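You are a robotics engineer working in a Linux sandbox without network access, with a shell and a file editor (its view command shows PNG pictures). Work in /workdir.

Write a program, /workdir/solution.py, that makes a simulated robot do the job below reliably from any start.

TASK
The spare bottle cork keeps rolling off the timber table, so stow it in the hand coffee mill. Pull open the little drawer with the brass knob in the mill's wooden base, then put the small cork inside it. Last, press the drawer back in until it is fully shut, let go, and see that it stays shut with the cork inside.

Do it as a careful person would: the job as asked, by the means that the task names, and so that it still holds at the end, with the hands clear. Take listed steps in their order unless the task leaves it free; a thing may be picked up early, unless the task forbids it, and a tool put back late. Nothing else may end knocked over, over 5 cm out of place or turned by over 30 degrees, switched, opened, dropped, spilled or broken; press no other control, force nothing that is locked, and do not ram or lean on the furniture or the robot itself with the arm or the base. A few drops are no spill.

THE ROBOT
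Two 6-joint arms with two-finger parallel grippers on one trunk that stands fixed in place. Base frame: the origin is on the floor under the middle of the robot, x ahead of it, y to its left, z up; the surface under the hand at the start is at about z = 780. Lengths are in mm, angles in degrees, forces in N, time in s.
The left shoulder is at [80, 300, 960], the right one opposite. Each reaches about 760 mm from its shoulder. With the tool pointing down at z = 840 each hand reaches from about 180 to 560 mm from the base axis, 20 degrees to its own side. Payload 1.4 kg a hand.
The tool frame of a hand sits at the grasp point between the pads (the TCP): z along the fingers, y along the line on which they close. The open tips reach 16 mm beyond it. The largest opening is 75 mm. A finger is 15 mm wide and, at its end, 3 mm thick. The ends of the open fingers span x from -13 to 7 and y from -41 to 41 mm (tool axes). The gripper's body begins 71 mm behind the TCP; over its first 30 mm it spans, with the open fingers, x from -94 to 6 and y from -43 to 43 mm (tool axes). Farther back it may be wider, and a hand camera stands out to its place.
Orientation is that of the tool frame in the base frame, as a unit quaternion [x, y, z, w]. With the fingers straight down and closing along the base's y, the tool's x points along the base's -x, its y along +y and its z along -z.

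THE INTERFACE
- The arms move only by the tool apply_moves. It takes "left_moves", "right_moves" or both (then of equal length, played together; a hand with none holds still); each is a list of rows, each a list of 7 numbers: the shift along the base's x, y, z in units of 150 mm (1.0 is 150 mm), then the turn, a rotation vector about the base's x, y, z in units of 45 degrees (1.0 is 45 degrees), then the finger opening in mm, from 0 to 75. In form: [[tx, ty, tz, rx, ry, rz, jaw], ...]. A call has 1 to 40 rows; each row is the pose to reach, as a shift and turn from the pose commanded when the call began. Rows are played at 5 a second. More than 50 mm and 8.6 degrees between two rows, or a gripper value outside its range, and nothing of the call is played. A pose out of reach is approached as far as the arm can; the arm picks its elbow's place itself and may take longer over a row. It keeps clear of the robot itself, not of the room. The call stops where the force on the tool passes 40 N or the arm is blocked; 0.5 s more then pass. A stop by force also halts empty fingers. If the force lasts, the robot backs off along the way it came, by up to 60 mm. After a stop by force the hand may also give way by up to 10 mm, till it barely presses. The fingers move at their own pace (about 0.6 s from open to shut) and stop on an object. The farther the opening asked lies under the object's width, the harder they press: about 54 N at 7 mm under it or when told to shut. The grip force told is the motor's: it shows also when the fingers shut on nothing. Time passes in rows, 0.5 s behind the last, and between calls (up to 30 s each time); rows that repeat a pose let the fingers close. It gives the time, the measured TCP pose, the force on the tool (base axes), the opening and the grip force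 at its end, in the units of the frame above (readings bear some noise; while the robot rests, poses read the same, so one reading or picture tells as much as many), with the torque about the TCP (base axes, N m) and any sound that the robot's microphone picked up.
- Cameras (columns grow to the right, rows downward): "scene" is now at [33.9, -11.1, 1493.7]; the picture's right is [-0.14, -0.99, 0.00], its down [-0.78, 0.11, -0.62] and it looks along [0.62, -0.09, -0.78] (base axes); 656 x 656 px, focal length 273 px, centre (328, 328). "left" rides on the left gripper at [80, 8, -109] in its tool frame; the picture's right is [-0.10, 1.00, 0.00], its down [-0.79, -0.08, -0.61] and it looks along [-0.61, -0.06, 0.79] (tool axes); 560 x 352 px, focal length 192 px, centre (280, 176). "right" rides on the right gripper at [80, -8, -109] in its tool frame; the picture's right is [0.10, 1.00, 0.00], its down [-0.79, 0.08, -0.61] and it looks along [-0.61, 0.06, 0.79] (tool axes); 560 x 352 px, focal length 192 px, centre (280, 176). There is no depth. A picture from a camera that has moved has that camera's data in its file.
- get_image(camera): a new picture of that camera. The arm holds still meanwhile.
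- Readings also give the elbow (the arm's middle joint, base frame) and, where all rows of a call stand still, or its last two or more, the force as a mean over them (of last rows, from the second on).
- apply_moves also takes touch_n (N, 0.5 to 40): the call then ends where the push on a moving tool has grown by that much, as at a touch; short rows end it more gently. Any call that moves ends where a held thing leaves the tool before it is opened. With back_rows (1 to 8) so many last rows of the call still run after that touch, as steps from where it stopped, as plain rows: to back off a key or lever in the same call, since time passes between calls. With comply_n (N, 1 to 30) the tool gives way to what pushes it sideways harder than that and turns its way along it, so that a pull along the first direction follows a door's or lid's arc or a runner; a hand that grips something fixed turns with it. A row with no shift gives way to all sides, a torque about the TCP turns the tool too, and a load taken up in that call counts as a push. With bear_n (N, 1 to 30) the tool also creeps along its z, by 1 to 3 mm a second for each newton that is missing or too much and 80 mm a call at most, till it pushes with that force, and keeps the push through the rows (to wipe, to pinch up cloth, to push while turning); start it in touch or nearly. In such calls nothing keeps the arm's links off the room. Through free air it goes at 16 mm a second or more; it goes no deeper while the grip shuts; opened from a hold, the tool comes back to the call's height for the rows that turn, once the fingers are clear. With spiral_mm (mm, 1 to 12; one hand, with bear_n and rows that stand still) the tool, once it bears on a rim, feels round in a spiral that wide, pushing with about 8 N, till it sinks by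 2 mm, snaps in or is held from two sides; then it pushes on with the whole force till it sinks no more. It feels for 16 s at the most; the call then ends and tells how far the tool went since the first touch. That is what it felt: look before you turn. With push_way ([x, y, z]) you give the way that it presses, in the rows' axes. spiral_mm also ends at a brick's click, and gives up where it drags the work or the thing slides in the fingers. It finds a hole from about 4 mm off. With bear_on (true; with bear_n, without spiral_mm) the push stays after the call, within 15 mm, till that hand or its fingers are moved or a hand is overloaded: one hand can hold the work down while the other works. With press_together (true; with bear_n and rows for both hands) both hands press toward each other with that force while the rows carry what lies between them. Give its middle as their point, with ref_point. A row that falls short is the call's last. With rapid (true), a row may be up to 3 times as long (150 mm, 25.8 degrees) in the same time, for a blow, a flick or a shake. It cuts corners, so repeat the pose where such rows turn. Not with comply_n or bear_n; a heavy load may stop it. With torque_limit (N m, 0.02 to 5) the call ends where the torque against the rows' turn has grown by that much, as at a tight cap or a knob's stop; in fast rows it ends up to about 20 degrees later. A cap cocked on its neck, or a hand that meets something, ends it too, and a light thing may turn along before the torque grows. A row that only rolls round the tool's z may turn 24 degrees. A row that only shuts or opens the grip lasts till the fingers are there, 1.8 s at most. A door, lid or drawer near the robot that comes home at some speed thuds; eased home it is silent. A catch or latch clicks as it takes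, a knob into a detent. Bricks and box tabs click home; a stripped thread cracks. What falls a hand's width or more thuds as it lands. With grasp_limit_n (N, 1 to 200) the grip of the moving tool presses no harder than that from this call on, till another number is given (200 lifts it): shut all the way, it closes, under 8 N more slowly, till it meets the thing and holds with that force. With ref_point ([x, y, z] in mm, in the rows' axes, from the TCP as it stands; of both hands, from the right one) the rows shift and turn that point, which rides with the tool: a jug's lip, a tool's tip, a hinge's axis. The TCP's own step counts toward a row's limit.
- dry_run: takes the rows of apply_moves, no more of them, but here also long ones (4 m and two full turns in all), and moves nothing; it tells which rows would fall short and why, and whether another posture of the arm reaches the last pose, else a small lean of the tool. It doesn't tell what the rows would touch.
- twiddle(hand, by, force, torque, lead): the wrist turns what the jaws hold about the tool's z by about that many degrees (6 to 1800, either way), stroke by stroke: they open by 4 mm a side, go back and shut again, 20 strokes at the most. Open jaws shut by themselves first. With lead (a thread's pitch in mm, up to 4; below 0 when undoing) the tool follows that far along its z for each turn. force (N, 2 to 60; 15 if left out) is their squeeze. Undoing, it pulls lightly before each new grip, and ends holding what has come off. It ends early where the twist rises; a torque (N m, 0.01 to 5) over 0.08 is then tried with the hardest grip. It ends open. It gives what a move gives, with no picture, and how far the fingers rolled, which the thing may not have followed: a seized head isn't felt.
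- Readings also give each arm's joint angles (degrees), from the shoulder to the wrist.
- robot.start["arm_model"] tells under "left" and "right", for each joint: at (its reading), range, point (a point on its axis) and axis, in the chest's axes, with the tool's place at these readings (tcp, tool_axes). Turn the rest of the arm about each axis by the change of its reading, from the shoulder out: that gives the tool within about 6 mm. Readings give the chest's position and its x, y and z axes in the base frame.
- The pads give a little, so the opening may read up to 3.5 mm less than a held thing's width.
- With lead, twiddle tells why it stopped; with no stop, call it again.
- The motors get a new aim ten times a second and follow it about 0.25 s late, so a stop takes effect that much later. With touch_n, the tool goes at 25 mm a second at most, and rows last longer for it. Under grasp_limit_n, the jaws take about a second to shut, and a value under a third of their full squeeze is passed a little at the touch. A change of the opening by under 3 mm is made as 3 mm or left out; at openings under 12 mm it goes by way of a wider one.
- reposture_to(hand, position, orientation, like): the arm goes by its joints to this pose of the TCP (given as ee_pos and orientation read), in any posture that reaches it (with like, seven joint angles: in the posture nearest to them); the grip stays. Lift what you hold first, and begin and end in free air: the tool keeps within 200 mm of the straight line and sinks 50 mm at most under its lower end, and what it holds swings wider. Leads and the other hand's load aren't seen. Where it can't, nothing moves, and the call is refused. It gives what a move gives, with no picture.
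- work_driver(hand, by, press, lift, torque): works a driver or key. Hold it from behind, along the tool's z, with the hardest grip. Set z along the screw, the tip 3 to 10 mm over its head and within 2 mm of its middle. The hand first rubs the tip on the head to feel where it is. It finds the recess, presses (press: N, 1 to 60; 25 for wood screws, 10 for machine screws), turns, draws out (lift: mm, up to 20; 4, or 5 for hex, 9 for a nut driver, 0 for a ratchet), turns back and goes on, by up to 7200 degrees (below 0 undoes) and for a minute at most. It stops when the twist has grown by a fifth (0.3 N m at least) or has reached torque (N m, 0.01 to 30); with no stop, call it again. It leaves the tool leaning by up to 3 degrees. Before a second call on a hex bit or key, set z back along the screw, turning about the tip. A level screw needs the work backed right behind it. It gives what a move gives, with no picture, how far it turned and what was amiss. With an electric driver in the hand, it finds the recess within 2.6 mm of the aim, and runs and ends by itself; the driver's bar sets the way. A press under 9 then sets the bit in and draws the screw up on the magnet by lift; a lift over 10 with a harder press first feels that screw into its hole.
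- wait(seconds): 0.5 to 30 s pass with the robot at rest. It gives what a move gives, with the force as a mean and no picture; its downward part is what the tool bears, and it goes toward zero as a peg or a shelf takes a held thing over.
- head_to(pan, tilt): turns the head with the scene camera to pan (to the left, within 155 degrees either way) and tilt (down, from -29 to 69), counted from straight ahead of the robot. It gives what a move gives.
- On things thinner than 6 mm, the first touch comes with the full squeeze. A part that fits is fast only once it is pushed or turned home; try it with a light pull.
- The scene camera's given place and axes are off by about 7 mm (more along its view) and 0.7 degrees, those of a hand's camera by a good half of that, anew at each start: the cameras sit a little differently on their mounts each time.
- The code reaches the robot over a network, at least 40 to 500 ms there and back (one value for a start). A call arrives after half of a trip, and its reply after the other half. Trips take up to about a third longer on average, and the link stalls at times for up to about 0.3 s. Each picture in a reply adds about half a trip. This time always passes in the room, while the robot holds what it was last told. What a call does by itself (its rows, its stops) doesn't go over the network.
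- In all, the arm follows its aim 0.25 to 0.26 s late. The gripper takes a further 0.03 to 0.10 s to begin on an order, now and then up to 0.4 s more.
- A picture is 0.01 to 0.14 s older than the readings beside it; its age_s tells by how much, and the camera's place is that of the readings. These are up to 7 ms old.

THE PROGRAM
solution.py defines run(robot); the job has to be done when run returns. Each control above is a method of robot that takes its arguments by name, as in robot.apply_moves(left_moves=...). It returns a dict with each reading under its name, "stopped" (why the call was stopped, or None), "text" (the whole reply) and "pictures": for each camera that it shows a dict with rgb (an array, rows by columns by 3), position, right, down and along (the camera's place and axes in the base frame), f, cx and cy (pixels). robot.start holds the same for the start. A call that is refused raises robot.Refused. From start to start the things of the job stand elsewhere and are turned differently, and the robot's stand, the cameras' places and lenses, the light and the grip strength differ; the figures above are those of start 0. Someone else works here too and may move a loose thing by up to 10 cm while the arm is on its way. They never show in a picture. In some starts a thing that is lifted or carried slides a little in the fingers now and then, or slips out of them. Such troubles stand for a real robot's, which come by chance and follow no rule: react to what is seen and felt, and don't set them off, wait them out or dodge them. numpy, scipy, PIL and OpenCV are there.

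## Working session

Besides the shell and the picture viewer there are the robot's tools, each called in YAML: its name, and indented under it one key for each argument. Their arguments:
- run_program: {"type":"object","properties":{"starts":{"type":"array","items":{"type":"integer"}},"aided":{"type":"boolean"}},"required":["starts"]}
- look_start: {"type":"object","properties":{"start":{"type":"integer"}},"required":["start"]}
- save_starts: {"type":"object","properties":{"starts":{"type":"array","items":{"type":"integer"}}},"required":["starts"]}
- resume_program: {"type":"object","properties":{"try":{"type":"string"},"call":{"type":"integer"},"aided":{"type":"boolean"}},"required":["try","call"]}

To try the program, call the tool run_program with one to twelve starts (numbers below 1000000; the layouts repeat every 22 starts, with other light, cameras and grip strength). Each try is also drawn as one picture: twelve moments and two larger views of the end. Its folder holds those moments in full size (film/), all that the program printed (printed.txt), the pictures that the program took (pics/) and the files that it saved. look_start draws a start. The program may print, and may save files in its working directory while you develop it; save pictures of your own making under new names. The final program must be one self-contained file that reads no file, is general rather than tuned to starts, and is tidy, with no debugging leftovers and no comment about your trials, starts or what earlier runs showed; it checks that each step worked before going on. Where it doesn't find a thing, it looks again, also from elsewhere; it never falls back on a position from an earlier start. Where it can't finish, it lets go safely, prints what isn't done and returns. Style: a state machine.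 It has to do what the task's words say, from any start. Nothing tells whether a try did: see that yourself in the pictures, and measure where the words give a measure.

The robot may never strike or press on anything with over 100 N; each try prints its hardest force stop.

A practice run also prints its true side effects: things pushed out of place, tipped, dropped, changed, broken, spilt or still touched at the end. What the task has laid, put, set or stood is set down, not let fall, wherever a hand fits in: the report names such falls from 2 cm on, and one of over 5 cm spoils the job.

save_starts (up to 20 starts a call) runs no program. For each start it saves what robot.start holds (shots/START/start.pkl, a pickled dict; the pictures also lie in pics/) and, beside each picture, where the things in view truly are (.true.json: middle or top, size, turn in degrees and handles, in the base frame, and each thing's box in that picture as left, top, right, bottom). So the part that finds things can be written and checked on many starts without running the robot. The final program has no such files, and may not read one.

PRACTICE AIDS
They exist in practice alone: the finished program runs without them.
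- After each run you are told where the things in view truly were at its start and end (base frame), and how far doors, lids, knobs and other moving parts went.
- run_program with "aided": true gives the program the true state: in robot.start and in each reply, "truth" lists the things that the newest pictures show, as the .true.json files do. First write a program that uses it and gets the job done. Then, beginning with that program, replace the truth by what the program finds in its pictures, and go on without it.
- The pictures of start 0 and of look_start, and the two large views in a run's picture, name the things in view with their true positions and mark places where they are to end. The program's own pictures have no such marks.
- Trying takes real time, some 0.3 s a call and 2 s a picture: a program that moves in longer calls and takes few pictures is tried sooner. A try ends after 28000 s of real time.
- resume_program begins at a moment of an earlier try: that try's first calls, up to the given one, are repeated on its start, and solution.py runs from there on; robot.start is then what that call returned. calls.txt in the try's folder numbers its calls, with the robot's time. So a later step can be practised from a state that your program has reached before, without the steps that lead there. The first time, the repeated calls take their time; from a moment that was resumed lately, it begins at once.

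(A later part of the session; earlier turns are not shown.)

```bash
cd /workdir && cat src/d_vis.py src/e_hand.py src/g_arm.py
```

```text
def sample(image, pixels):
    """Bilinear lookup at pixels of shape (..., 2); zero outside the image."""
    flat = np.asarray(pixels, np.float32).reshape(-1, 2)
    grid = np.resize(flat, (len(flat) // 1024 + 1, 1024, 2))
    values = cv2.remap(image, grid, None, cv2.INTER_LINEAR).reshape(-1, *image.shape[2:])
    return values[:len(flat)].reshape(np.shape(pixels)[:-1] + image.shape[2:])


class Picture:
    """One camera picture with its lens, its pose and its colour gradients."""

    def __init__(self, data):
        self.rgb, self.f = data["rgb"], data["f"]
        self.centre = np.array([data["cx"], data["cy"]]) - 0.5
        axes = np.stack([data["right"], data["down"], data["along"]], axis=1)
        self.frame = pose(Rotation.from_matrix(axes).as_matrix(), data["position"])
        self.free = np.ones(self.rgb.shape[:2], np.float32)
        red, green, blue = cv2.split(np.log(cv2.GaussianBlur(self.rgb.astype(np.float32), (0, 0), 0.6) + 20))
        tints = [cv2.GaussianBlur(tint, (0, 0), 0.6) for tint in (red - green, green - blue)]
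        self.tones = cv2.merge([(red + green + blue) / 3, *tints])
        self.slopes = [cv2.Scharr(self.tones, -1, dx, 1 - dx) / 32 for dx in (1, 0)]
        xx, yy, xy = ((self.slopes[a] * self.slopes[b]).sum(-1) for a, b in ((0, 0), (1, 1), (0, 1)))
        self.grain = cv2.merge([xx - yy, 2 * xy]) / (xx + yy + 0.035 ** 2)[..., None]

    @property
    def eye(self):
        return self.frame[:3, 3]

    def project(self, points):
        local = (points - self.eye) @ self.frame[:3, :3]
        return self.centre + self.f * local[..., :2] / np.maximum(local[..., 2:], 1.0)

    def rays(self, pixels):
        flat = (np.asarray(pixels, float) - self.centre) / self.f
        return unit(np.concatenate([flat, np.ones_like(flat[..., :1])], axis=-1) @ self.frame[:3, :3].T)

    def at_height(self, pixels, z):
        rays = self.rays(pixels)
        return self.eye + rays * (z - self.eye[2]) / np.minimum(rays[..., 2:], -1e-3)

    def trace(self, points, tangents):
        """Pixels and picture normals of outline points."""
        pixels = self.project(points)
        return pixels, unit(self.project(points + 0.5 * tangents) - pixels)[..., ::-1] * [1, -1]

    def agreement(self, points, tangents, blur=0.0):
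        """How well the picture's edges follow outlines of shape (..., n, 3), from -1 to 1."""
        pixels, normals = self.trace(points, tangents)
        grain = self.grain * self.free[..., None]
        grain = sample(cv2.GaussianBlur(grain, (0, 0), blur) if blur else grain, pixels)
        nx, ny = normals[..., 0], normals[..., 1]
        votes = grain[..., 0] * (nx * nx - ny * ny) + grain[..., 1] * 2 * nx * ny
        return votes.sum(-1) / np.maximum(sample(self.free, pixels).sum(-1), 0.5 * votes.shape[-1])

    def edge_offsets(self, pixels, normals, reach):
        """Distance along each normal to the likeliest edge, and the trust in it."""
        steps = np.arange(-reach - 1, reach + 1.01, 0.5)
        probes = pixels[:, None] + steps[:, None] * normals[:, None]
        across = sum(sample(self.slopes[i], probes) * normals[:, None, i, None] for i in (0, 1))
        along = sum(sample(self.slopes[i], probes) * normals[:, None, 1 - i, None] * (2 * i - 1) for i in (0, 1))
        strength = np.linalg.norm(across, axis=-1) - 0.7 * np.linalg.norm(along, axis=-1)
        strength = cv2.GaussianBlur(np.maximum(strength, 0), (5, 1), 0.8)
        before, here, after = strength[:, :-2], strength[:, 1:-1], strength[:, 2:]
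        trust = np.where((here > before) & (here >= after), here ** 2 / (here ** 2 + 0.03 ** 2), 0)
        best = np.argmax(trust * np.exp(-0.5 * (steps[1:-1] / (0.7 * reach)) ** 2), axis=1)
        pick = np.arange(len(best)), best
        vertex = 0.25 * (after - before)[pick] / np.maximum((2 * here - before - after)[pick], 1e-6)
        return steps[best + 1] + np.clip(vertex, -0.5, 0.5), trust[pick] * (sample(self.free, pixels) > 0.99)


def settle(picture, points, tangents, pivot, step, spread, reaches=(4, 3, 2, 2, 1.5, 1.5)):
    """Refines a motion of an outline onto the picture's edges; spread is the prior of each of its six parts."""
    step, spread = np.array(step, float), np.asarray(spread, float)
    for reach in reaches:
        motions = moved(step + np.vstack([np.zeros(6), 0.01 * np.eye(6)]), pivot)
        pixels, normals = picture.trace(apply(motions[0], points), tangents @ motions[0, :3, :3].T)
        offsets, trust = picture.edge_offsets(pixels, normals, reach)
        slope = np.stack([((picture.project(apply(m, points)) - pixels) * normals).sum(1) / 0.01
                          for m in motions[1:]], axis=1)
        change = np.zeros(6)
        for _ in range(4):
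            weight = trust / (1 + ((offsets - slope @ change) / (0.35 * reach)) ** 2) ** 2
            change = np.linalg.solve(slope.T * weight @ slope + np.diag(spread ** -2.0),
                                     slope.T @ (weight * offsets) - step / spread ** 2)
        step += change
    motion = moved(step, pivot)
    return step, picture.agreement(apply(motion, points), tangents @ motion[:3, :3].T)


def search(picture, points, tangents, pivot, steps, blur):
    """The agreement of an outline under each of many motions."""
    scores = []
    for motions in np.array_split(moved(steps, pivot), len(steps) * len(points) // 400000 + 1):
        rotations = motions[:, :3, :3].transpose(0, 2, 1)
        scores.append(picture.agreement(points @ rotations + motions[:, None, :3, 3], tangents @ rotations, blur))
    return np.concatenate(scores)


def grid(*axes):
    return np.stack(np.meshgrid(*axes, indexing="ij"), axis=-1).reshape(-1, len(axes)).astype(float)


def peaks(places, scores, apart, count):
    """Indices of the best scores whose places lie apart from each other."""
    scores, found = np.array(scores, float), []
    while len(found) < count and np.isfinite(scores).any():
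        found.append(int(np.argmax(scores)))
        scores[np.linalg.norm(places - places[found[-1]], axis=1) < apart] = -np.inf
    return found


FINGER_EDGES = {-1: [[-45.8, -1.7, -33.7], [-8.8, -0.1, 12.6], [6.6, -0.9, 18.7],
                     [6.3, -6.8, -12.8], [6.0, -22.7, -50.2], [6.1, -23.0, -70.4]],
                1: [[-60.8, 3.2, -45.1], [-8.9, 0.6, 15.1], [5.9, 1.4, 19.2],
                    [6.0, 7.0, -12.5], [5.4, 24.9, -53.7], [5.2, 25.5, -63.1]]}
PALM = [[5, y, z] for y in (-44, 44) for z in (-71, -110)]


def finger_corners(side, gap):
    """The contour of each finger as its camera sees it, in the tool frame."""
    mirror = [1, 1 if side == "right" else -1, 1]
    return [(np.array(corners) + [0, sign * gap / 2, 0]) * mirror for sign, corners in FINGER_EDGES.items()]


def find_mount(picture, side, gap):
    """The camera's pose in the tool frame, from where the fingers show; the picture is posed in that frame."""
    edges = [(a, b, count) for corners in finger_corners(side, gap)
             for a, b, count in zip(corners, corners[1:], (30, 4, 20, 20, 10))]
    points = np.vstack([a + (b - a) * (np.arange(count)[:, None] + 0.5) / count for a, b, count in edges])
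    tangents = np.vstack([np.tile(unit(b - a), (count, 1)) for a, b, count in edges])
    steps = grid(*[np.arange(-12, 12.1, 1.5)] * 3, [0], [0], [0])
    scores = search(picture, points, tangents, picture.eye, steps, 1.0)
    step, score = max((settle(picture, points, tangents, picture.eye, steps[i], [3.5] * 3 + [0.3] * 3)
                       for i in peaks(steps, scores, 3, 4)), key=lambda fit: fit[1])
    return np.linalg.inv(moved(step, picture.eye)) @ picture.frame, score


def mask_hand(picture, side, gap):
    """Marks the pixels that the hand covers; the picture is posed in the tool frame."""
    mirror = [1, 1 if side == "right" else -1, 1]
    rack = np.array([[6, y - gap / 2, z] for y in (-23, 34) for z in (-64, -90)]) * mirror
    covered = np.zeros(picture.free.shape, np.uint8)
    fingers = [np.vstack([corners, corners[-1] - [85, 0, 0], corners[0] - [30, 0, 30]])
               for corners in finger_corners(side, gap)]
    for part in (*fingers, rack, np.array(PALM)):
        cv2.fillConvexPoly(covered, cv2.convexHull(picture.project(part).round().astype(np.int32)), 1)
    picture.free = 1 - cv2.dilate(covered, np.ones((5, 5))).astype(np.float32)


def seen_outline(picture, thing, pitch):
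    """The thing's outline with about one point every `pitch` pixels."""
    points, tangents = thing.outline(picture.eye, 1.5)
    length = np.linalg.norm(picture.project(points + 1.5 * tangents) - picture.project(points), axis=1)
    keep = np.diff(np.floor(np.cumsum(np.minimum(length, pitch)) / pitch), prepend=0) > 0
    return points[keep], tangents[keep]


def register(picture, thing, doubt, rng):
    """Corrects the picture's pose by the thing's edges. `doubt` is the pose's error in mm and degrees."""
    pivot, spread = picture.eye.copy(), np.repeat(doubt, 3)
    points, tangents = seen_outline(picture, thing, 2.0)
    target = apply(thing.frame, [50, 0, 70])
    shapes = rng.normal(0, 0.8, (40, 6)) * spread
    shapes[0] = 0
    drift = np.array([apply(motion, target) for motion in moved(shapes, pivot)])
    shapes[:, 3:] += np.degrees(np.cross(unit(drift - pivot), unit(target - pivot)))
    across = np.linalg.svd((target - pivot)[None])[2][1:]
    span = 2.3 * np.hypot(doubt[1], np.degrees(doubt[0] / np.linalg.norm(target - pivot)))
    aims = grid(*[np.arange(-span, span, 0.8)] * 2)
    aims = aims[np.linalg.norm(aims, axis=1) < span] @ across
    steps = (shapes[:, None] + np.hstack([0 * aims, aims])).reshape(-1, 6)
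    few = slice(None, None, max(len(points) // 130, 1))
    scores = search(picture, points[few], tangents[few], pivot, steps, 1.5)
    scores -= 0.002 * ((steps / spread) ** 2).sum(1)

    def rated(step, reaches):
        step, score = settle(picture, points, tangents, pivot, step, spread, reaches)
        return score - 0.002 * ((step / spread) ** 2).sum(), tuple(step)

    best = max(rated(steps[i], (5, 4, 3, 2, 1.5)) for i in peaks(steps / spread, scores, 0.7, 16))
    for _ in range(12):
        nudge = moved(rng.normal(0, 1, 6) * [1, 1, 1, 2, 2, 2], target) @ moved(best[1], pivot)
        nudge[:3, 3] += unit(target - pivot) * rng.normal(0, 4)
        best = max(best, rated([*(apply(nudge, pivot) - pivot), *turn_of(nudge[:3, :3])], (4, 3, 2, 1.5, 1.5)))
    picture.frame = np.linalg.inv(moved(best[1], pivot)) @ picture.frame
    step, score = settle(picture, *seen_outline(picture, thing, 1.0), picture.eye, np.zeros(6), spread / 2, (2, 1.5, 1.5))
    picture.frame = np.linalg.inv(moved(step, picture.eye)) @ picture.frame
    return score


def measure_drawer(picture, mill):
    """How far out the drawer's front shows in a registered picture, and how well it shows there."""
    fits = []
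    for out in np.arange(0, TRAVEL + 4, 8):
        points, tangents = seen_outline(picture, Thing(MILL + drawer_solids(out), mill), 1.5)
        front = Thing(drawer_solids(out)[:3], mill).distance(points) < 0.5
        shifts = np.arange(-4, 4, 0.25)
        if front.any():
            scores = picture.agreement(points[front] + np.outer(shifts, mill[:3, 0])[:, None], tangents[front], 0.6)
            fits.extend(zip(out + shifts, scores))
    return max(fits, key=lambda fit: fit[1], default=(0.0, 0.0))


def novelty(plan, earlier):
    """How much the most changed patch of a cork's size differs between two plans of the tray."""
    plan = plan - np.median(plan - earlier, axis=(0, 1))
    near = np.ones((5, 5))
    change = np.maximum(np.maximum(plan - cv2.dilate(earlier, near), cv2.erode(earlier, near) - plan), 0)
    return cv2.blur(np.linalg.norm(change, axis=-1), (11, 11), borderType=cv2.BORDER_CONSTANT).max()


class Setback(Exception):
    """A step did not work as planned."""


class Link:
    """The robot together with its newest readings."""

    def __init__(self, robot):
        self.robot, self.readings = robot, robot.start

    def call(self, control, **arguments):
        self.readings = getattr(self.robot, control)(**arguments)
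        return self.readings["stopped"]

    def picture(self, camera):
        reply = self.robot.get_image(camera=camera); self.truth = reply.get('truth'); return reply['pictures'][camera]  #DEV
        return self.robot.get_image(camera=camera)["pictures"][camera]


class Arm:
    """Moves one arm by its joints, leading each joint by its friction, and looks through its camera."""

    FRICTION = np.array([0.17, 0.92, 0.55, 0.4, 0.4, 0.3])
    SOFTNESS = np.array([1.0, 1.0, 1.0, 2.5, 2.5, 5.0])
    FLEX = 0.17

    def __init__(self, link, side):
        self.link, self.side, self.jaw = link, side, 75.0
        self.motors, self.model = Kinematics(side, link.readings), TrueKinematics(side, link.readings)
        self.aim = self.joints
        self.held = self.taken = self.way_out = None
        self.view = Picture(link.readings["pictures"][side])
        self.view.frame = np.linalg.inv(self.reading) @ self.view.frame
        self.given_mount, self.mount_score = self.view.frame, -1.0
        self.mount = self.given_mount
        self.study_fingers(self.view)

    def read(self, name):
        return np.array(self.link.readings[f"{self.side}_{name}"])

    @property
    def reading(self):
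        return pose(Rotation.from_quat(self.read("orientation")).as_matrix(), self.read("ee_pos"))

    @property
    def joints(self):
        return self.motors.inverse(self.reading)[0]

    @property
    def tool(self):
        return self.model.forward(self.joints)[0][0]

    @property
    def gap(self):
        return float(self.read("finger_gap"))

    def study_fingers(self, picture):
        if self.mount_score < 0.7 and self.gap > 40:
            picture.frame = self.given_mount
            mount, score = find_mount(picture, self.side, self.gap)
            print(self.side, 'mount', score, mount[:3, 3])  #DEV
            if score > self.mount_score:
                self.mount, self.mount_score = mount, score
        picture.frame = self.view.frame = self.mount
        mask_hand(picture, self.side, self.gap)

    def look(self):
        picture = Picture(self.link.picture(self.side))
        self.study_fingers(picture)
        picture.frame = self.tool @ self.mount
        return picture

    def sight(self, marks):
        """A function that tells the share of the marks in the camera's clear view from each of some tool poses."""
        mask_hand(self.view, self.side, self.jaw or self.gap)
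        clear = cv2.erode(self.view.free, np.ones((21, 21)), borderValue=0)
        return lambda tools: sample(clear, self.view.project(placed(np.linalg.inv(tools), marks))).mean(-1)

    def balls(self):
        return hand_balls(max(self.gap, self.jaw), held=self.held)

    def clear_of(self, rays, eye, joints):
        """Whether each ray from the eye passes the arm."""
        (centres,), radii = arm_balls(self.model, joints, self.balls())
        ways = (centres - eye).astype(np.float32)
        grazing = np.sqrt(np.maximum((ways ** 2).sum(1) - (radii + 18) ** 2, 0)).astype(np.float32)
        return (rays.astype(np.float32) @ ways.T < grazing).all(-1)

    def camera_at(self, eye):
        """An easy tool pose that has the camera at a place."""
        x, y, _ = eye - self.model.base
        axes = turn(np.degrees(np.arctan2(y, x)) * UP) @ turn([0, 150, 0])
        return pose(axes, eye - axes @ self.mount[:3, 3])

    def send(self, aims, stride=30.0, **options):
        """Drives the motors' aim through the joint positions; tells why it was stopped, if so."""
        path = []
        for first, second in zip([self.aim, *aims], aims):
            steps = step_between(*(self.motors.forward(np.linspace(first, second, 9))[0][part]
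                                   for part in (slice(8), slice(1, 9))))
            count = int(8 * (np.linalg.norm(steps.reshape(8, 2, 3), axis=-1) / [stride, 7.0]).max()) + 1
            path.extend(np.linspace(first, second, count + 1)[1:])
        for part in np.array_split(path, (len(path) - 1) // 40 + 1):
            steps = step_between(self.motors.forward(self.aim)[0], self.motors.forward(part)[0])
            rows = [[*step, float(self.jaw)] for step in (steps / np.repeat([150.0, 45.0], 3)).tolist()]
            stopped = self.link.call("apply_moves", **{f"{self.side}_moves": rows}, **options)
            self.aim = self.joints if stopped else part[-1]
            LOG.append(dict(kind='move', side=self.side, aim=self.aim, joints=self.joints, tool=self.tool, read=lean(self.link.readings)))  #DEV
            if stopped:
                print('STOPPED', stopped)  #DEV
                return stopped
        return None

    def follow(self, path, stride=30.0):
        """Moves through free air along joint positions."""
        lead, aims = self.aim - self.joints, []
        for first, second in zip([self.joints, *path], path):
            lead = np.clip(lead + 4 * (second - first), -self.FRICTION, self.FRICTION)
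            aims.append(second + lead)
        stopped = self.send(aims + aims[-1:], stride)
        if stopped:
            raise Setback(f"the {self.side} arm was stopped: {stopped}")
        if np.linalg.norm(step_between(self.reading, self.motors.forward(path[-1])[0][0])[:3]) > 20:
            self.send([self.joints])
            raise Setback(f"the {self.side} arm was held back")
        self.aim = self.joints + np.clip(self.aim - self.joints, -self.FRICTION, self.FRICTION)
        self.check_hold()

    def line(self, goal, stride=12.0, exact=False):
        """Moves the tool straight to a pose and, if asked, closes in on it to within 3 mm."""
        step = step_between(self.tool, goal)
        shares = np.linspace(0, 1, int(np.linalg.norm(step) / (0.9 * stride)) + 2)[1:, None]
        path = self.model.inverse(nudged(self.tool, shares * step))
        self.follow(list(path), stride)
        for _ in range(5 if exact else 0):
            print('   line err', step_between(self.tool, goal))  #DEV
            if np.linalg.norm(step_between(self.tool, goal)[:3]) < 3:
                break
            self.follow([path[-1]], stride)

    def grip(self, jaw, **options):
        self.jaw = jaw
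        self.send([self.aim] * 4, **options)
        return self.gap

    def rise(self, height):
        """Draws the camera out from under the shoulder and lifts the finger tips straight up."""
        reach = (self.tool @ self.mount)[:2, 3] - self.model.base[:2]
        outward = unit((self.tool[:3, 3] - self.model.base) * [1, 1, 0])
        if reach @ outward[:2] < 70:
            self.line(shifted(self.tool, (80 - reach @ outward[:2]) * outward))
        tool, path, tilts = self.tool, [], turns(np.cross(outward, UP), np.arange(50))
        for lift in np.arange(15, height - tool[2, 3] + 15, 15):
            joints = self.model.inverse(pose(tilts @ tool[:3, :3], tool[:3, 3] + lift * UP))
            path.append(joints[np.minimum(self.model.spare(joints), 3).argmax()])
        if path:
            self.follow(path)

    def lean(self, way):
        """The joints' lead that presses along a direction, for each mm that it would move a free hand."""
        tips = self.model.forward(self.joints + np.vstack([np.zeros(6), 0.1 * np.eye(6)]))[0][:, :3, 3]
        levers = (tips[1:] - tips[0]) @ way / 0.1
        return self.SOFTNESS * levers / (self.SOFTNESS @ levers ** 2)

    def slide(self, way, distance, firmness):
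        """Draws what is gripped along its runner, till the distance is covered or the runner's end is felt.

        The strain is how far the aim leads the hand; `firmness` is the strain beyond that of sliding
        with which the end is pressed. Ends with the arm slack and tells how far it came.
        """
        start, lead = self.tool, self.aim - self.joints
        read = gone = strain = sliding = 0.0
        while gone < distance - 1 and strain < (sliding + firmness if gone > distance - 14 else 140):
            step = np.clip(distance - gone - 8, 5, 12)
            joints, before = self.model.inverse(shifted(start, np.outer([read + step, read], way)))
            lead = np.clip(lead + 4 * (joints - before), -self.FRICTION, self.FRICTION)
            stopped = self.send([joints + lead + strain * self.lean(way)], 5 if distance - gone > 30 else 1.5)
            progress = (self.tool - start)[:3, 3] @ way - read
            read, strain = read + progress, strain + step - progress
            sliding = strain if progress > 0.7 * step else sliding
            gone = read - self.FLEX * strain
            self.way_out = backed(shifted(start, gone * way), 40)
            print(f'   slide {gone:.1f} strain {strain:.1f}', step_between(shifted(start, read * way), self.tool), self.read('wrist_force'), self.gap, self.link.readings.get('sound', ''))  #DEV
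            if stopped or self.gap < 8:
                break
        self.send([self.model.inverse(shifted(start, gone * way))[0]], 8)
        return gone

    def hold(self, cork):
        self.taken, self.way_out = self.tool, None
        self.held = np.linalg.inv(self.taken) @ cork
        self.held[1, 3] = 0.0

    def check_hold(self):
        if self.held is not None and self.gap < 10:
            raise Setback("the cork has left the fingers")

    def back_out(self):
        way_out, self.way_out = self.way_out, None
        if way_out is not None:
            self.line(way_out, stride=10)

    def withdraw(self, jaw):
        self.held = None
        self.grip(jaw)
        self.back_out()
```

```bash
cd /workdir && cat src/h_plan.py dev/devhead.py dev/devtail.py dev/corks.py dev/mkset.py dev/brief.sh dev/x2.py
```

```text
class Planner:
    """Chooses poses and routes for one arm by how much room they leave it."""

    DOWN = np.diag([-1.0, 1.0, -1.0])

    def __init__(self, arm, scene):
        self.arm, self.model, self.scene, self.rng = arm, arm.model, scene, np.random.default_rng(1)

    def tilted(self, around, lean, roll):
        """Tool axes that point down but for a roll, a lean about y and a swing around x."""
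        return turns([1, 0, 0], around) @ turns([0, 1, 0], lean) @ self.DOWN @ turns(UP, roll)

    def optimise(self, rate, *ranges):
        """The merit and tool pose of the best choice within the ranges."""
        low, high = np.array(ranges, float).T
        choices = self.rng.uniform(low, high, (3000, len(low)))
        for spread in np.geomspace(0.1, 0.015, len(low) + 2):
            best = choices[np.argsort(-rate(*choices.T)[0])[:10]]
            others = np.repeat(best, 25, axis=0) + self.rng.normal(0, spread, (250, len(low))) * (high - low)
            choices = np.vstack([best, np.clip(others, low, high)])
        merits, tools = rate(*choices.T)
        print('   plan', self.arm.side, rate.__qualname__.split('.')[1], merits.max().round(1), choices[merits.argmax()], self.model.inverse(tools[merits.argmax()])[0])  #DEV
        return merits.max(), tools[merits.argmax()]

    def ease(self, stations, hand, enough):
        """The least clearance of each candidate over stations of (tool poses, things), lessened near joint limits."""
        joints = [self.model.inverse(tools) for tools, _ in stations]
        spare = np.min([self.model.spare(q) for q in joints], axis=0)
        room = np.where(spare > 0, np.inf, -200.0)
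        for q, (_, things) in zip(joints, stations):
            left = room > -20
            if left.any():
                room[left] = np.minimum(room[left], room_left(things, self.model.base, *arm_balls(self.model, q[left], hand)))
        return np.minimum(room, enough) + 0.1 * (room - enough) + 0.4 * np.minimum(spare - 12, 0)

    def knob_grasp(self):
        """A pinch across the knob that serves all along the drawer's travel, as the pose with the drawer shut."""
        scene = self.scene

        def rate(around, lean, skew, side):
            axes = self.tilted(around, lean, skew + 180 * (side > 0))
            tools = scene.mill @ pose(axes, KNOB - axes @ KNOB_PAD)
            stations = [(backed(shifted(tools, out * scene.axis), back), scene.things(out, cork=False))
                        for out in (0, TRAVEL) for back in (0, 40)]
            return self.ease(stations, hand_balls(KNOB_JAW, tips=False), 20) - 0.2 * np.abs(skew), tools

        return self.optimise(rate, (-80, 80), (0, 45), (-15, 15), (-1, 1))

    def pinch_poses(self, places, heading, pitch, clearance):
        """Level pinches of what stands at the places, with the finger tips a clearance above them."""
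        axes = turns(UP, heading) @ turns([0, 1, 0], pitch - 90) @ self.DOWN
        height = clearance - ((FINGER_TIPS - CORK_PAD) @ axes[:, 2].T).min(0)
        return pose(axes, places + np.outer(height, UP) - axes @ CORK_PAD)

    def pinch_ease(self, tools, things):
        stations = [(backed(tools, back), things) for back in (0, 45)] + [(shifted(tools, 35 * UP), things)]
        tips = placed(tools, hand_balls(CORK_JAW)[:, :3])
        beside = np.min([thing.distance(tips[:, hand_balls(CORK_JAW)[:, 2] > -20]) for thing in things], axis=(0, 2))
        return self.ease(stations, hand_balls(CORK_JAW, tips=False), 25) + np.minimum(beside - 25, 0)

    def cork_grasp(self, cork):
        lying = abs(cork[2, 2]) < 0.5
        foot, things = cork[:3, 3] - (10 if lying else 15) * UP, self.scene.things(cork=False)

        def rate(heading, pitch):
            tools = self.pinch_poses(foot, heading, pitch, 3 if lying else 6)
            askew = np.degrees(np.arcsin(np.minimum(np.abs(tools[:, :3, 1] @ cork[:3, 2]), 1)))
            return self.pinch_ease(tools, things) - 0.15 * np.abs(pitch - 60) - 0.4 * np.minimum(askew, 100 - askew), tools

        return self.optimise(rate, (-180, 180), (42, 110))

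    def set_down(self, taker, spots):
        """Where among the spots to stand the cork so that the other planner's arm can take it with the drawer open."""
        choices = grid(np.arange(len(spots)), np.arange(-180, 180, 20), [52, 62, 75])
        pinches = taker.pinch_poses(spots[choices[:, 0].astype(int)], choices[:, 1], choices[:, 2], 6)
        handy = taker.pinch_ease(pinches, self.scene.things(TRAVEL, cork=False)).reshape(len(spots), -1).max(1)
        taken, things = self.arm.taken, self.scene.things(cork=False)
        origin = apply(taken, CORK_PAD)

        def rate(x, y, twist):
            index = np.linalg.norm(spots[:, :2] - np.stack([x, y], axis=1)[:, None], axis=-1).argmin(1)
            shift = (spots[index] - origin) * [1, 1, 0]
            tools = moved(np.hstack([shift, np.outer(twist, UP)]), origin) @ taken
            return np.minimum(self.pinch_ease(tools, things), handy[index]) - 0.02 * np.linalg.norm(shift, axis=1), tools

        return self.optimise(rate, *zip(spots.min(0)[:2], spots.max(0)[:2]), (-120, 120))

    def stowing(self):
        """A pose that has the held cork just over the floor of the open drawer, and the pose to come from."""
        scene, held, jaw = self.scene, self.arm.held, self.arm.gap + LET_GO
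        ends = np.vstack([FINGER_TIPS + [0, y, 0] for y in (-0.5 * jaw - 3, 0.5 * jaw + 3)])
        rims = apply(held, np.vstack([ring(10.8, -15), ring(8.5, 15)]))
        hand, things = hand_balls(jaw, held=held), scene.things(cork=False)

        def rate(around, lean, roll, x, y, *drift):
            axes = self.tilted(around, lean, roll)
            tips, cork = (-((points - held[:3, 3]) @ axes[:, 2].T).min(0) for points in (ends, rims))
            height = np.maximum(tips + 3, cork + 1)
            inside = pose(axes, np.stack([x, y, FLOOR + height], axis=1) - axes @ held[:3, 3])
            way_out = np.stack([*drift, 0 * x], axis=1) - 90 * axes[..., 2]
            stations = [(scene.mill @ shifted(inside, share * way_out), things) for share in (0, 0.2, 0.4, 0.7, 1)]
            room = np.minimum(self.ease(stations[:-1], hand, 20), self.ease(stations[-1:], hand, 30) - 10)
            return room - 0.5 * (height - cork), np.stack([stations[0][0], stations[-1][0]], axis=1)

        return self.optimise(rate, (-50, 50), (-10, 30), (-180, 180), (85, scene.out + 38), (-22, 22), (0, 40), (-30, 30))

    def vantage(self, near, swing, marks, margin):
        """A pose with the marks in view and a margin off everything, its camera close to that of `near`."""
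        things, hand, shows = self.scene.things(), self.arm.balls(), self.arm.sight(marks)

        def rate(*step):
            step = np.stack(step, axis=1)
            cameras = nudged(near @ self.arm.mount, step)
            tools = cameras @ np.linalg.inv(self.arm.mount)
            sight_line = marks[0] + unit(cameras[:, None, :3, 3] - marks[0]) * np.arange(24, 130, 8)[:, None]
            hidden = np.maximum(8 - np.min([thing.distance(sight_line) for thing in things], axis=(0, 2)), 0)
            detour = np.linalg.norm(step / np.repeat([12.0, swing / 4], 3), axis=1)
            return self.ease([(tools, things)], hand, margin) - margin + 70 * (shows(tools) - 1) - hidden - detour, tools

        merit, tool = self.optimise(rate, *[(-110, 110)] * 3, *[(-swing, swing)] * 3)
        if merit < -55:
            raise Setback(f"the {self.arm.side} hand has no place to look from")
        return tool

    def route(self, goal, margin):
        """A joint path with two bends that keeps the arm a margin off everything where it can."""
        start, things, hand = self.arm.joints, self.scene.things(), self.arm.balls()

        def rate(bends):
            knots = np.concatenate([np.tile(start, (len(bends), 1, 1)), bends, np.tile(goal, (len(bends), 1, 1))], axis=1)
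            share = np.linspace(0, 1, 11)[1:, None]
            path = (knots[:, :-1, None] * (1 - share) + knots[:, 1:, None] * share).reshape(len(bends), -1, 6)
            path = np.concatenate([knots[:, :1], path], axis=1)
            centres, radii = arm_balls(self.model, path.reshape(-1, 6), hand)
            room = room_left(things, self.model.base, centres, radii).reshape(len(bends), -1)
            travel = np.linalg.norm(np.diff(centres.reshape(*path.shape[:2], -1, 3), axis=1), axis=-1).max(-1)
            lack = np.maximum(margin - np.minimum(room[:, 1:], room[:, :-1]) + travel / 4, 0)
            return (travel * (1 + (5 * lack / margin) ** 3)).sum(1), room

        best = np.linspace(start, goal, 4)[1:3]
        cost, room = (value[0] for value in rate(best[None]))
        needed = min(0.6 * margin, room[0] - 3, room[-1] - 3)
        for spreads in ((20, 12, 8, 5, 3), (30, 20, 12, 8, 5, 3, 2), (40, 20, 10, 5, 2, 1)):
            for spread in spreads if room.min() < margin else ():
                bends = best + self.rng.normal(0, spread, (50, 2, 6)) * np.repeat([0.25, 1.0], 25)[:, None, None]
                bends[:15, :, 1] -= self.rng.uniform(0, 2 * spread, (15, 2))
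                bends = np.clip(bends, *(self.model.limits + [3, -3]).T)
                costs, rooms = rate(bends)
                if costs.min() < cost:
                    best, cost, room = (value[costs.argmin()] for value in (bends, costs, rooms))
            if room.min() >= needed:
                print('   route room', room[0].round(), room.min().round(), room[-1].round())  #DEV
                return [*best, goal]
        raise Setback(f"the {self.arm.side} arm has no clear way")

    def travel(self, tool, margin=30.0):
        self.arm.follow(self.route(self.model.inverse(tool)[0], margin))

import pickle, time
np.set_printoptions(precision=1,suppress=True,linewidth=190)
LOG=[]
def lean(r): return {k:v for k,v in r.items() if k not in('pictures','arm_model')}
def note(kind,p,sc,score,cork=None,**kw):
    LOG.append(dict(kind=kind,rgb=p.rgb,f=p.f,frame=p.frame.copy(),mill=sc.mill,out=sc.out,score=score,free=p.free>0,cork=cork,
        clutter=[({id(JUG):'JUG',id(MUG):'MUG',id(PLATE):'PLATE'}[id(t.solids)],t.frame) for t in sc.clutter],**kw))
import builtins,os
def trace(*a):
    builtins.print(*a,file=open('trace.txt','a'))
    if len(a)==1 and ': ' in str(a[0]): builtins.print(*a)
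if not os.path.exists('dev'): print=trace

_run=run
def run(robot):
    try: _run(robot)
    finally: pickle.dump(LOG,open('log.pkl','wb'))
import sys; sys.argv,args=sys.argv[:1],sys.argv[1:]
exec(open('dev/show.py').read().split("if __name__")[0])
def entries(pat,kinds=('cork',)):
    for d in sorted(glob.glob('runs/'+pat)):
        try: L=[e for e in pickle.load(open(d+'/log.pkl','rb')) if 'rgb' in e]
        except FileNotFoundError: continue
        for i,e in enumerate(L):
            if e['kind'] in kinds: e['name']=d.split('/')[1].replace('start','')+f':{i}'; yield e
def pic(e):
    p=Picture(dict(rgb=e['rgb'],f=e['f'],cx=e['rgb'].shape[1]/2,cy=e['rgb'].shape[0]/2,right=[1,0,0],down=[0,1,0],along=[0,0,1],position=[0,0,0])); p.frame=e['frame']; p.free=e['free'].astype(np.float32); return p
def tile(e,cork,score,h=50,k=2):
    p=pic(e); u=np.clip(p.project(e['near']).round().astype(int),h,np.array(p.rgb.shape[1::-1])-h)
    im=cv2.resize(p.rgb[u[1]-h:u[1]+h,u[0]-h:u[0]+h,::-1],None,fx=k,fy=k,interpolation=cv2.INTER_CUBIC)
    if cork is not None:
        for v in p.project(seen_outline(p,Thing(CORK,cork),5)[0]): cv2.circle(im,tuple(int(np.clip(w*8,-1e6,1e6)) for w in (v-u+h+0.5)*k-0.5),5,(0,255,0),-1,cv2.LINE_AA,3)
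    cv2.putText(im,f"{e['name']} {score:.2f}",(3,12),0,0.42,(255,255,255),1)
    return im
if __name__=='__main__':
    lim=float(args[1]) if len(args)>1 else 9
    sheet([tile(e,e['cork'],e['score']) for e in entries(args[0]) if e['score']<lim],8,'dev/m1.png')
exec(open('dev/corks.py').read().rsplit("if __name__",1)[0])
exec(open('dev/truthw.py').read())
LAYS=pickle.load(open('dev/layouts.pkl','rb'))
D=[]
for e in list(entries('009*'))+list(entries('01[023]*')):
    s=int(e['name'].split('_')[1].split(':')[0]); i=int(e['name'].split(':')[1])
    T=e['mill']@np.linalg.inv(millframe(LAYS[s%22]))
    tr=e.get('truth') or (LAYS[s%22] if not (s==3 and i>6) else [dict(name='cork',centre=apply(np.linalg.inv(T),[467,118,795]),tilt=0,yaw=0)])
    if e['name'].startswith('010_6') and i>22: tr=[dict(name='cork',centre=apply(np.linalg.inv(T),e['cork'][:3,3]),tilt=0,yaw=0)]
    t=[t for t in tr if t['name']=='cork']
    e['true']=apply(T,t[0]['centre']) if t else None
    e['tilt']=t[0]['tilt'] if t else None
    if t and t[0]['centre'][2]<700: continue
    if t:
        p=pic(e); u=p.project(e['true'])
        e['shown']=sample(p.free,u)>0.5 and not Thing(MILL+drawer_solids(e['out']),e['mill']).hides(e['true'][None],p.eye)[0] and np.linalg.norm(e['true']-e['near'])<110
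    else: e['shown']=False
    if e['name'] in('013_31:15','013_31:16','010_3:18','012_5:23'): continue
    e.pop('truth',None); D.append(e)
pickle.dump(D,open('dev/corkset.pkl','wb'))
print(len(D),sum(e['shown'] for e in D),sum(e['shown'] and 45<e['tilt']<135 for e in D))
S=[e for e in D if e['name'].startswith('013') and e['tilt']>45][::2]
sheet([tile(e,None,0,40,2) for e in S[:60]],10,'dev/m1.png')
#!/bin/sh
# short account of runs
for d in runs/$1*; do echo "#### $d"; grep -v -E '^   |mount|^fix|^clutter|^mill |CHOOSE' $(ls $d/trace.txt $d/printed.txt 2>/dev/null | tail -1) | sed -E 's/np.float(32|64)//g; s/([0-9]\.[0-9]{3})[0-9]+/\1/g; s/^== ([A-Z_]+) .*/\1/' | cut -c1-${2:-70} | tr '\n' '|' ; echo; done

# artificial slips: the fingers open briefly part way along the carry
_stow=Job.stow_cork
def stow_cork(self):
    n=self.visits[State.STOW_CORK]
    if n<=SLIPS:
        arm,plan=self.worker,self.plan[self.worker]
        rng=np.random.default_rng(int(self.scene.mill[0,3]*100)+n)
        above=plan.stowing()[1][1]
        self.may_be_stowed=True
        path=[arm.joints]+plan.route(arm.model.inverse(above)[0],25)
        t=rng.uniform(0.1,2.2); k=int(t)
        arm.follow(path[1:k+1]+[path[k]+(t-k)*(path[k+1]-path[k])])
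        print('DROP at',arm.tool[:3,3])
        arm.grip(40); arm.grip(0); arm.check_hold()
    return _stow(self)
Job.stow_cork=stow_cork; Job.VISITS=12; SLIPS=3
```

```bash
cd /workdir && cat dev/ed.py dev/t13.py && sed -n 1,40p dev/show.py && cat dev/data.py dev/x3.py
```

```text
def sub(path, a, b):
    s=open(path).read()
    assert s.count(a)==1,(path,a,s.count(a))
    open(path,'w').write(s.replace(a,b))
def between(path, a, b, new):
    s=open(path).read(); i=s.index(a); j=s.index(b,i) if b else len(s)
    open(path,'w').write(s[:i]+new+s[j:])
exec(open('dev/data.py').read())
np.set_printoptions(precision=2)
R=[]
for s in STARTS:
    if s%22==10: continue
    st,p,(M,W,c)=load(s)
    o=Overview(p,np.array([M[:3,3]])); sh=o.fitted(MILL,M,3)[1]
    PL=grid(np.arange(100,1000,8),np.arange(-600,600,8),[780]); PL=PL[np.hypot(PL[:,0]-60,np.abs(PL[:,1])-300)<860]
    f=f'dev/cache_{s}.pkl'
    if not os.path.exists(f):
        o=Overview(p,PL); F=o.mill(); kn=[Thing(STAND),Thing(MILL+CRANK+drawer_solids(0),F)]; kn+=o.crockery(kn); pickle.dump(kn,open(f,'wb'))
    kn=pickle.load(open(f,'rb'))
    t=time.time(); fs=CorkFinder(p,kn,apply(M,[200,-100,0])).find(450,0); t=time.time()-t
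    tr=[f for f in fs if np.linalg.norm(f[1][:3,3]-c)<40]; fa=[f for f in fs if np.linalg.norm(f[1][:3,3]-c)>=40]
    R.append((s,tr[0][0] if tr else 0,fa[0][0] if fa else 0,tr[0][1][2,2] if tr else 9,*(apply(np.linalg.inv(kn[1].frame),tr[0][1][:3,3])-apply(np.linalg.inv(M),c) if tr else [0,0])[:2],*(fa[0][1][:2,3] if fa else [0,0])))
R=np.array(R); print(t,np.quantile(R[:,1:6],[0,.1,.5,.9,1],axis=0)); print(R[np.argsort(R[:,1]-R[:,2])[:12]]); print((R[:,3]<.5).sum())
ims=[]
for s,e,p,c in handcorks():
    k=Kinematics(e['cam'],pickle.load(open('shots/0/start.pkl','rb'))); rd=e['read']; T=pose(Rotation.from_quat(rd[e['cam']+'_orientation']).as_matrix(),rd[e['cam']+'_ee_pos'])
    f0=p.frame; p.frame=np.linalg.inv(T)@f0; mask_hand(p,e['cam'],rd[e['cam']+'_finger_gap']); p.frame=f0
    if sample(cv2.erode(p.free,np.ones((25,25))),p.project(c)[None])[0]<1: continue
    t=time.time(); fs=CorkFinder(p,[],c).find(130,12); t=time.time()-t
    k=1.6;o0=p.project(c)-80/k; im=zoom(p.rgb,*o0,160/k,160/k,k,0)
    for v in p.project(Thing(CORK,fs[0][1]).outline(p.eye,3)[0]): cv2.circle(im,tuple(int(x*k*8) for x in v-o0),5,(0,255,0),-1,cv2.LINE_AA,3)
    fa=[f[0] for f in fs if np.linalg.norm(p.project(f[1][:3,3])-p.project(fs[0][1][:3,3]))>15]+[0]
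    cv2.putText(im,f"{s} {fs[0][0]:.2f} {fa[0]:.2f} {fs[0][1][2,2]:.0f}",(2,12),0,.45,(0,255,255),1); ims.append(im)
print(t); sheet(ims,10,'dev/m2.png')
import sys,pickle,glob
for f in ['src/a_kin.py','dev/devhead.py']+sorted(glob.glob('src/[b-f]_*.py'))+['dev/zoom.py']: exec(open(f).read())
def overlay(e,k=1.5,plain=False):
    p=Picture(dict(rgb=e['rgb'],f=e['f'],cx=e['rgb'].shape[1]/2,cy=e['rgb'].shape[0]/2,right=[1,0,0],down=[0,1,0],along=[0,0,1],position=[0,0,0])); p.frame=e['frame']
    im=zoom(p.rgb,0,0,p.rgb.shape[1],p.rgb.shape[0],k,0)
    th=[Thing(MILL+drawer_solids(e['out']),e['mill'])] if e.get('mill') is not None else []
    if e.get('cork') is not None: th.append(Thing(CORK,e['cork']))
    for n,f in e.get('clutter',[]): th.append(Thing(globals()[n],f))
    for t in ([] if plain else th):
        for u in p.project(seen_outline(p,t,4)[0]): cv2.circle(im,tuple(int(np.clip(v*k*8,-1e6,1e6)) for v in u),6,(0,255,0),-1,cv2.LINE_AA,3)
    cv2.putText(im,f"{e['kind']} {e.get('score',0):.2f}",(5,15),0,0.5,(255,255,255),1)
    return im
if __name__=='__main__':
    L=[e for e in pickle.load(open(glob.glob('runs/'+sys.argv[1])[0]+'/log.pkl','rb')) if 'rgb' in e]
    print([(i,e['kind']) for i,e in enumerate(L)])
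    idx=eval(sys.argv[2]) if len(sys.argv)>2 else range(len(L))
    k=float(sys.argv[3]) if len(sys.argv)>3 else 1
    sheet([overlay(L[i],k,len(sys.argv)>4) for i in idx],max(1,int(3.2/k)),'dev/m1.png')
import os,json
exec(open('dev/show.py').read().split("if __name__")[0])
exec(open('dev/truthw.py').read())
LAYS=pickle.load(open('dev/layouts.pkl','rb'))
STARTS=sorted(int(x) for x in os.listdir('shots'))
def load(s,cam='scene'):
    st=pickle.load(open(f'shots/{s}/start.pkl','rb')); p=Picture(st['pictures'][cam])
    if cam=='scene':
        for side in('left','right'):
            c,r=arm_balls(Kinematics(side,st),np.delete(st[side+'_joint angles'],2),hand_balls(75))
            p.free*=clear_of_balls(p.rays(np.indices(p.free.shape)[::-1].transpose(1,2,0)),p.eye,c[0],r+12)
    return st,p,truth_world(LAYS[s%22])
def handcorks():
    R=[]
    for d in sorted(glob.glob('runs/00[56]_*/log.pkl')):
        s=int(d.split('start')[1].split('/')[0]); c=truth_world(LAYS[s%22])[2]
        for e in pickle.load(open(d,'rb')):
            if e['cam']=='scene': continue
            p=Picture(e['pic']); u=p.project(c)
            if (20<u).all() and (u<[540,330]).all() and np.linalg.norm(p.eye-c)<330 and any(t['name']=='cork' for t in e['truth']): R.append((s,e,p,c))
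    return R
def clear_of_balls(rays, eye, centres, radii):
    """Whether each ray from the eye passes all the balls."""
    ways = centres - eye
    limits = np.sqrt(np.maximum((ways ** 2).sum(1) - radii ** 2, 0))
    return (rays.astype(np.float32) @ ways.T.astype(np.float32) < limits.astype(np.float32)).all(-1)

def millframe(things):
    t=[t for t in things if 'drawer' in t['name'] and 'handles' in t][0]
    a=np.array(t['axis']); h=np.array(t['handles'][0])-a*(91+t['now']); h[2]=780
    return pose(np.stack([a,np.cross(UP,a),UP],1),h)
def truth_world(things):
    W=[]; cork=None
    for t in things:
        if 'centre' not in t: continue
        c=np.array([*t['centre'][:2],780.]); R=turn([0,0,t.get('yaw',0)])
        if t['name']=='juice jug': R=R@turn([0,0,180]); W.append(Thing(JUG,pose(R,c-25*R[:,0])))
        if t['name']=='enamel mug': W.append(Thing(MUG,pose(R,c-18*R[:,0])))
        if t['name']=='enamel plate': W.append(Thing(PLATE,pose(R,c)))
        if t['name']=='cork': cork=np.array(t['centre'])
    return millframe(things),W,cork

def run(robot):
    job=Job(robot); sc=job.scene; link=job.link
    job.raise_arms()
    while job.survey() is State.SURVEY: pass
    T=sc.mill@np.linalg.inv(millframe(link.truth))
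    rng=np.random.default_rng(int(sc.mill[0,3]*100))
    def true_cork():
        for t in link.truth:
            if t['name']=='cork':
                sc.cork=pose(turn([0,90*(45<t['tilt']<135),0]),apply(T,t['centre'])); return True
        return False
    def snap(arm):
        p=arm.look()
        if true_cork(): note('cork',p,sc,0,None,near=sc.cork[:3,3],radius=130,truth=link.truth)
    true_cork()
    for n in range(6):
        try:
            merit,arm,grasp=job.picker(); plan=job.plan[arm]
            job.make_room_for(arm,CORK_JAW)
            if not arm.model.knows_room: job.mill_view(arm)
            marks=sc.cork[:3,3]+np.vstack([0*UP,ring(30,0)])
            plan.travel(plan.vantage(arm.camera_at(sc.cork[:3,3]+[*rng.normal(0,60,2),190]),60,marks,30)); snap(arm)
            plan.travel(plan.vantage(backed(grasp,75),25,marks,35)); snap(arm)
            if merit<-25: break
            plan.travel(backed(grasp,35),20); snap(arm)
            arm.jaw=70 if merit>10 else 55
            arm.line(grasp,8,True); snap(arm)
            if n==5: break
            if arm.grip(0)<10: arm.grip(60); arm.line(backed(grasp,60)); break
            arm.hold(sc.cork); sc.cork=None; arm.line(shifted(arm.tool,35*UP))
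            places=job.bare_table; places=places[np.min([t.distance(places) for t in sc.things()],axis=0)>62]
            m,tool=plan.set_down(plan,places[rng.permutation(len(places))[:4]])
            tool=nudged(tool,np.array([0,0,55,*(tool[:3,1]*rng.choice([-1,1])*10+np.cross(UP,tool[:3,1])*rng.choice([-1,1])*30)]))
            if arm.model.spare(arm.model.inverse(tool))[0]<1: tool=shifted(arm.tool,30*UP)
            plan.travel(tool,22); arm.withdraw(55)
            ov=job.overview(next(job.pans))
            if not true_cork(): break
            note('scene',ov.picture,sc,0,sc.cork,truth=link.truth,near=sc.cork[:3,3])
        except Setback as e:
            print(f'x: {e}'); break
```

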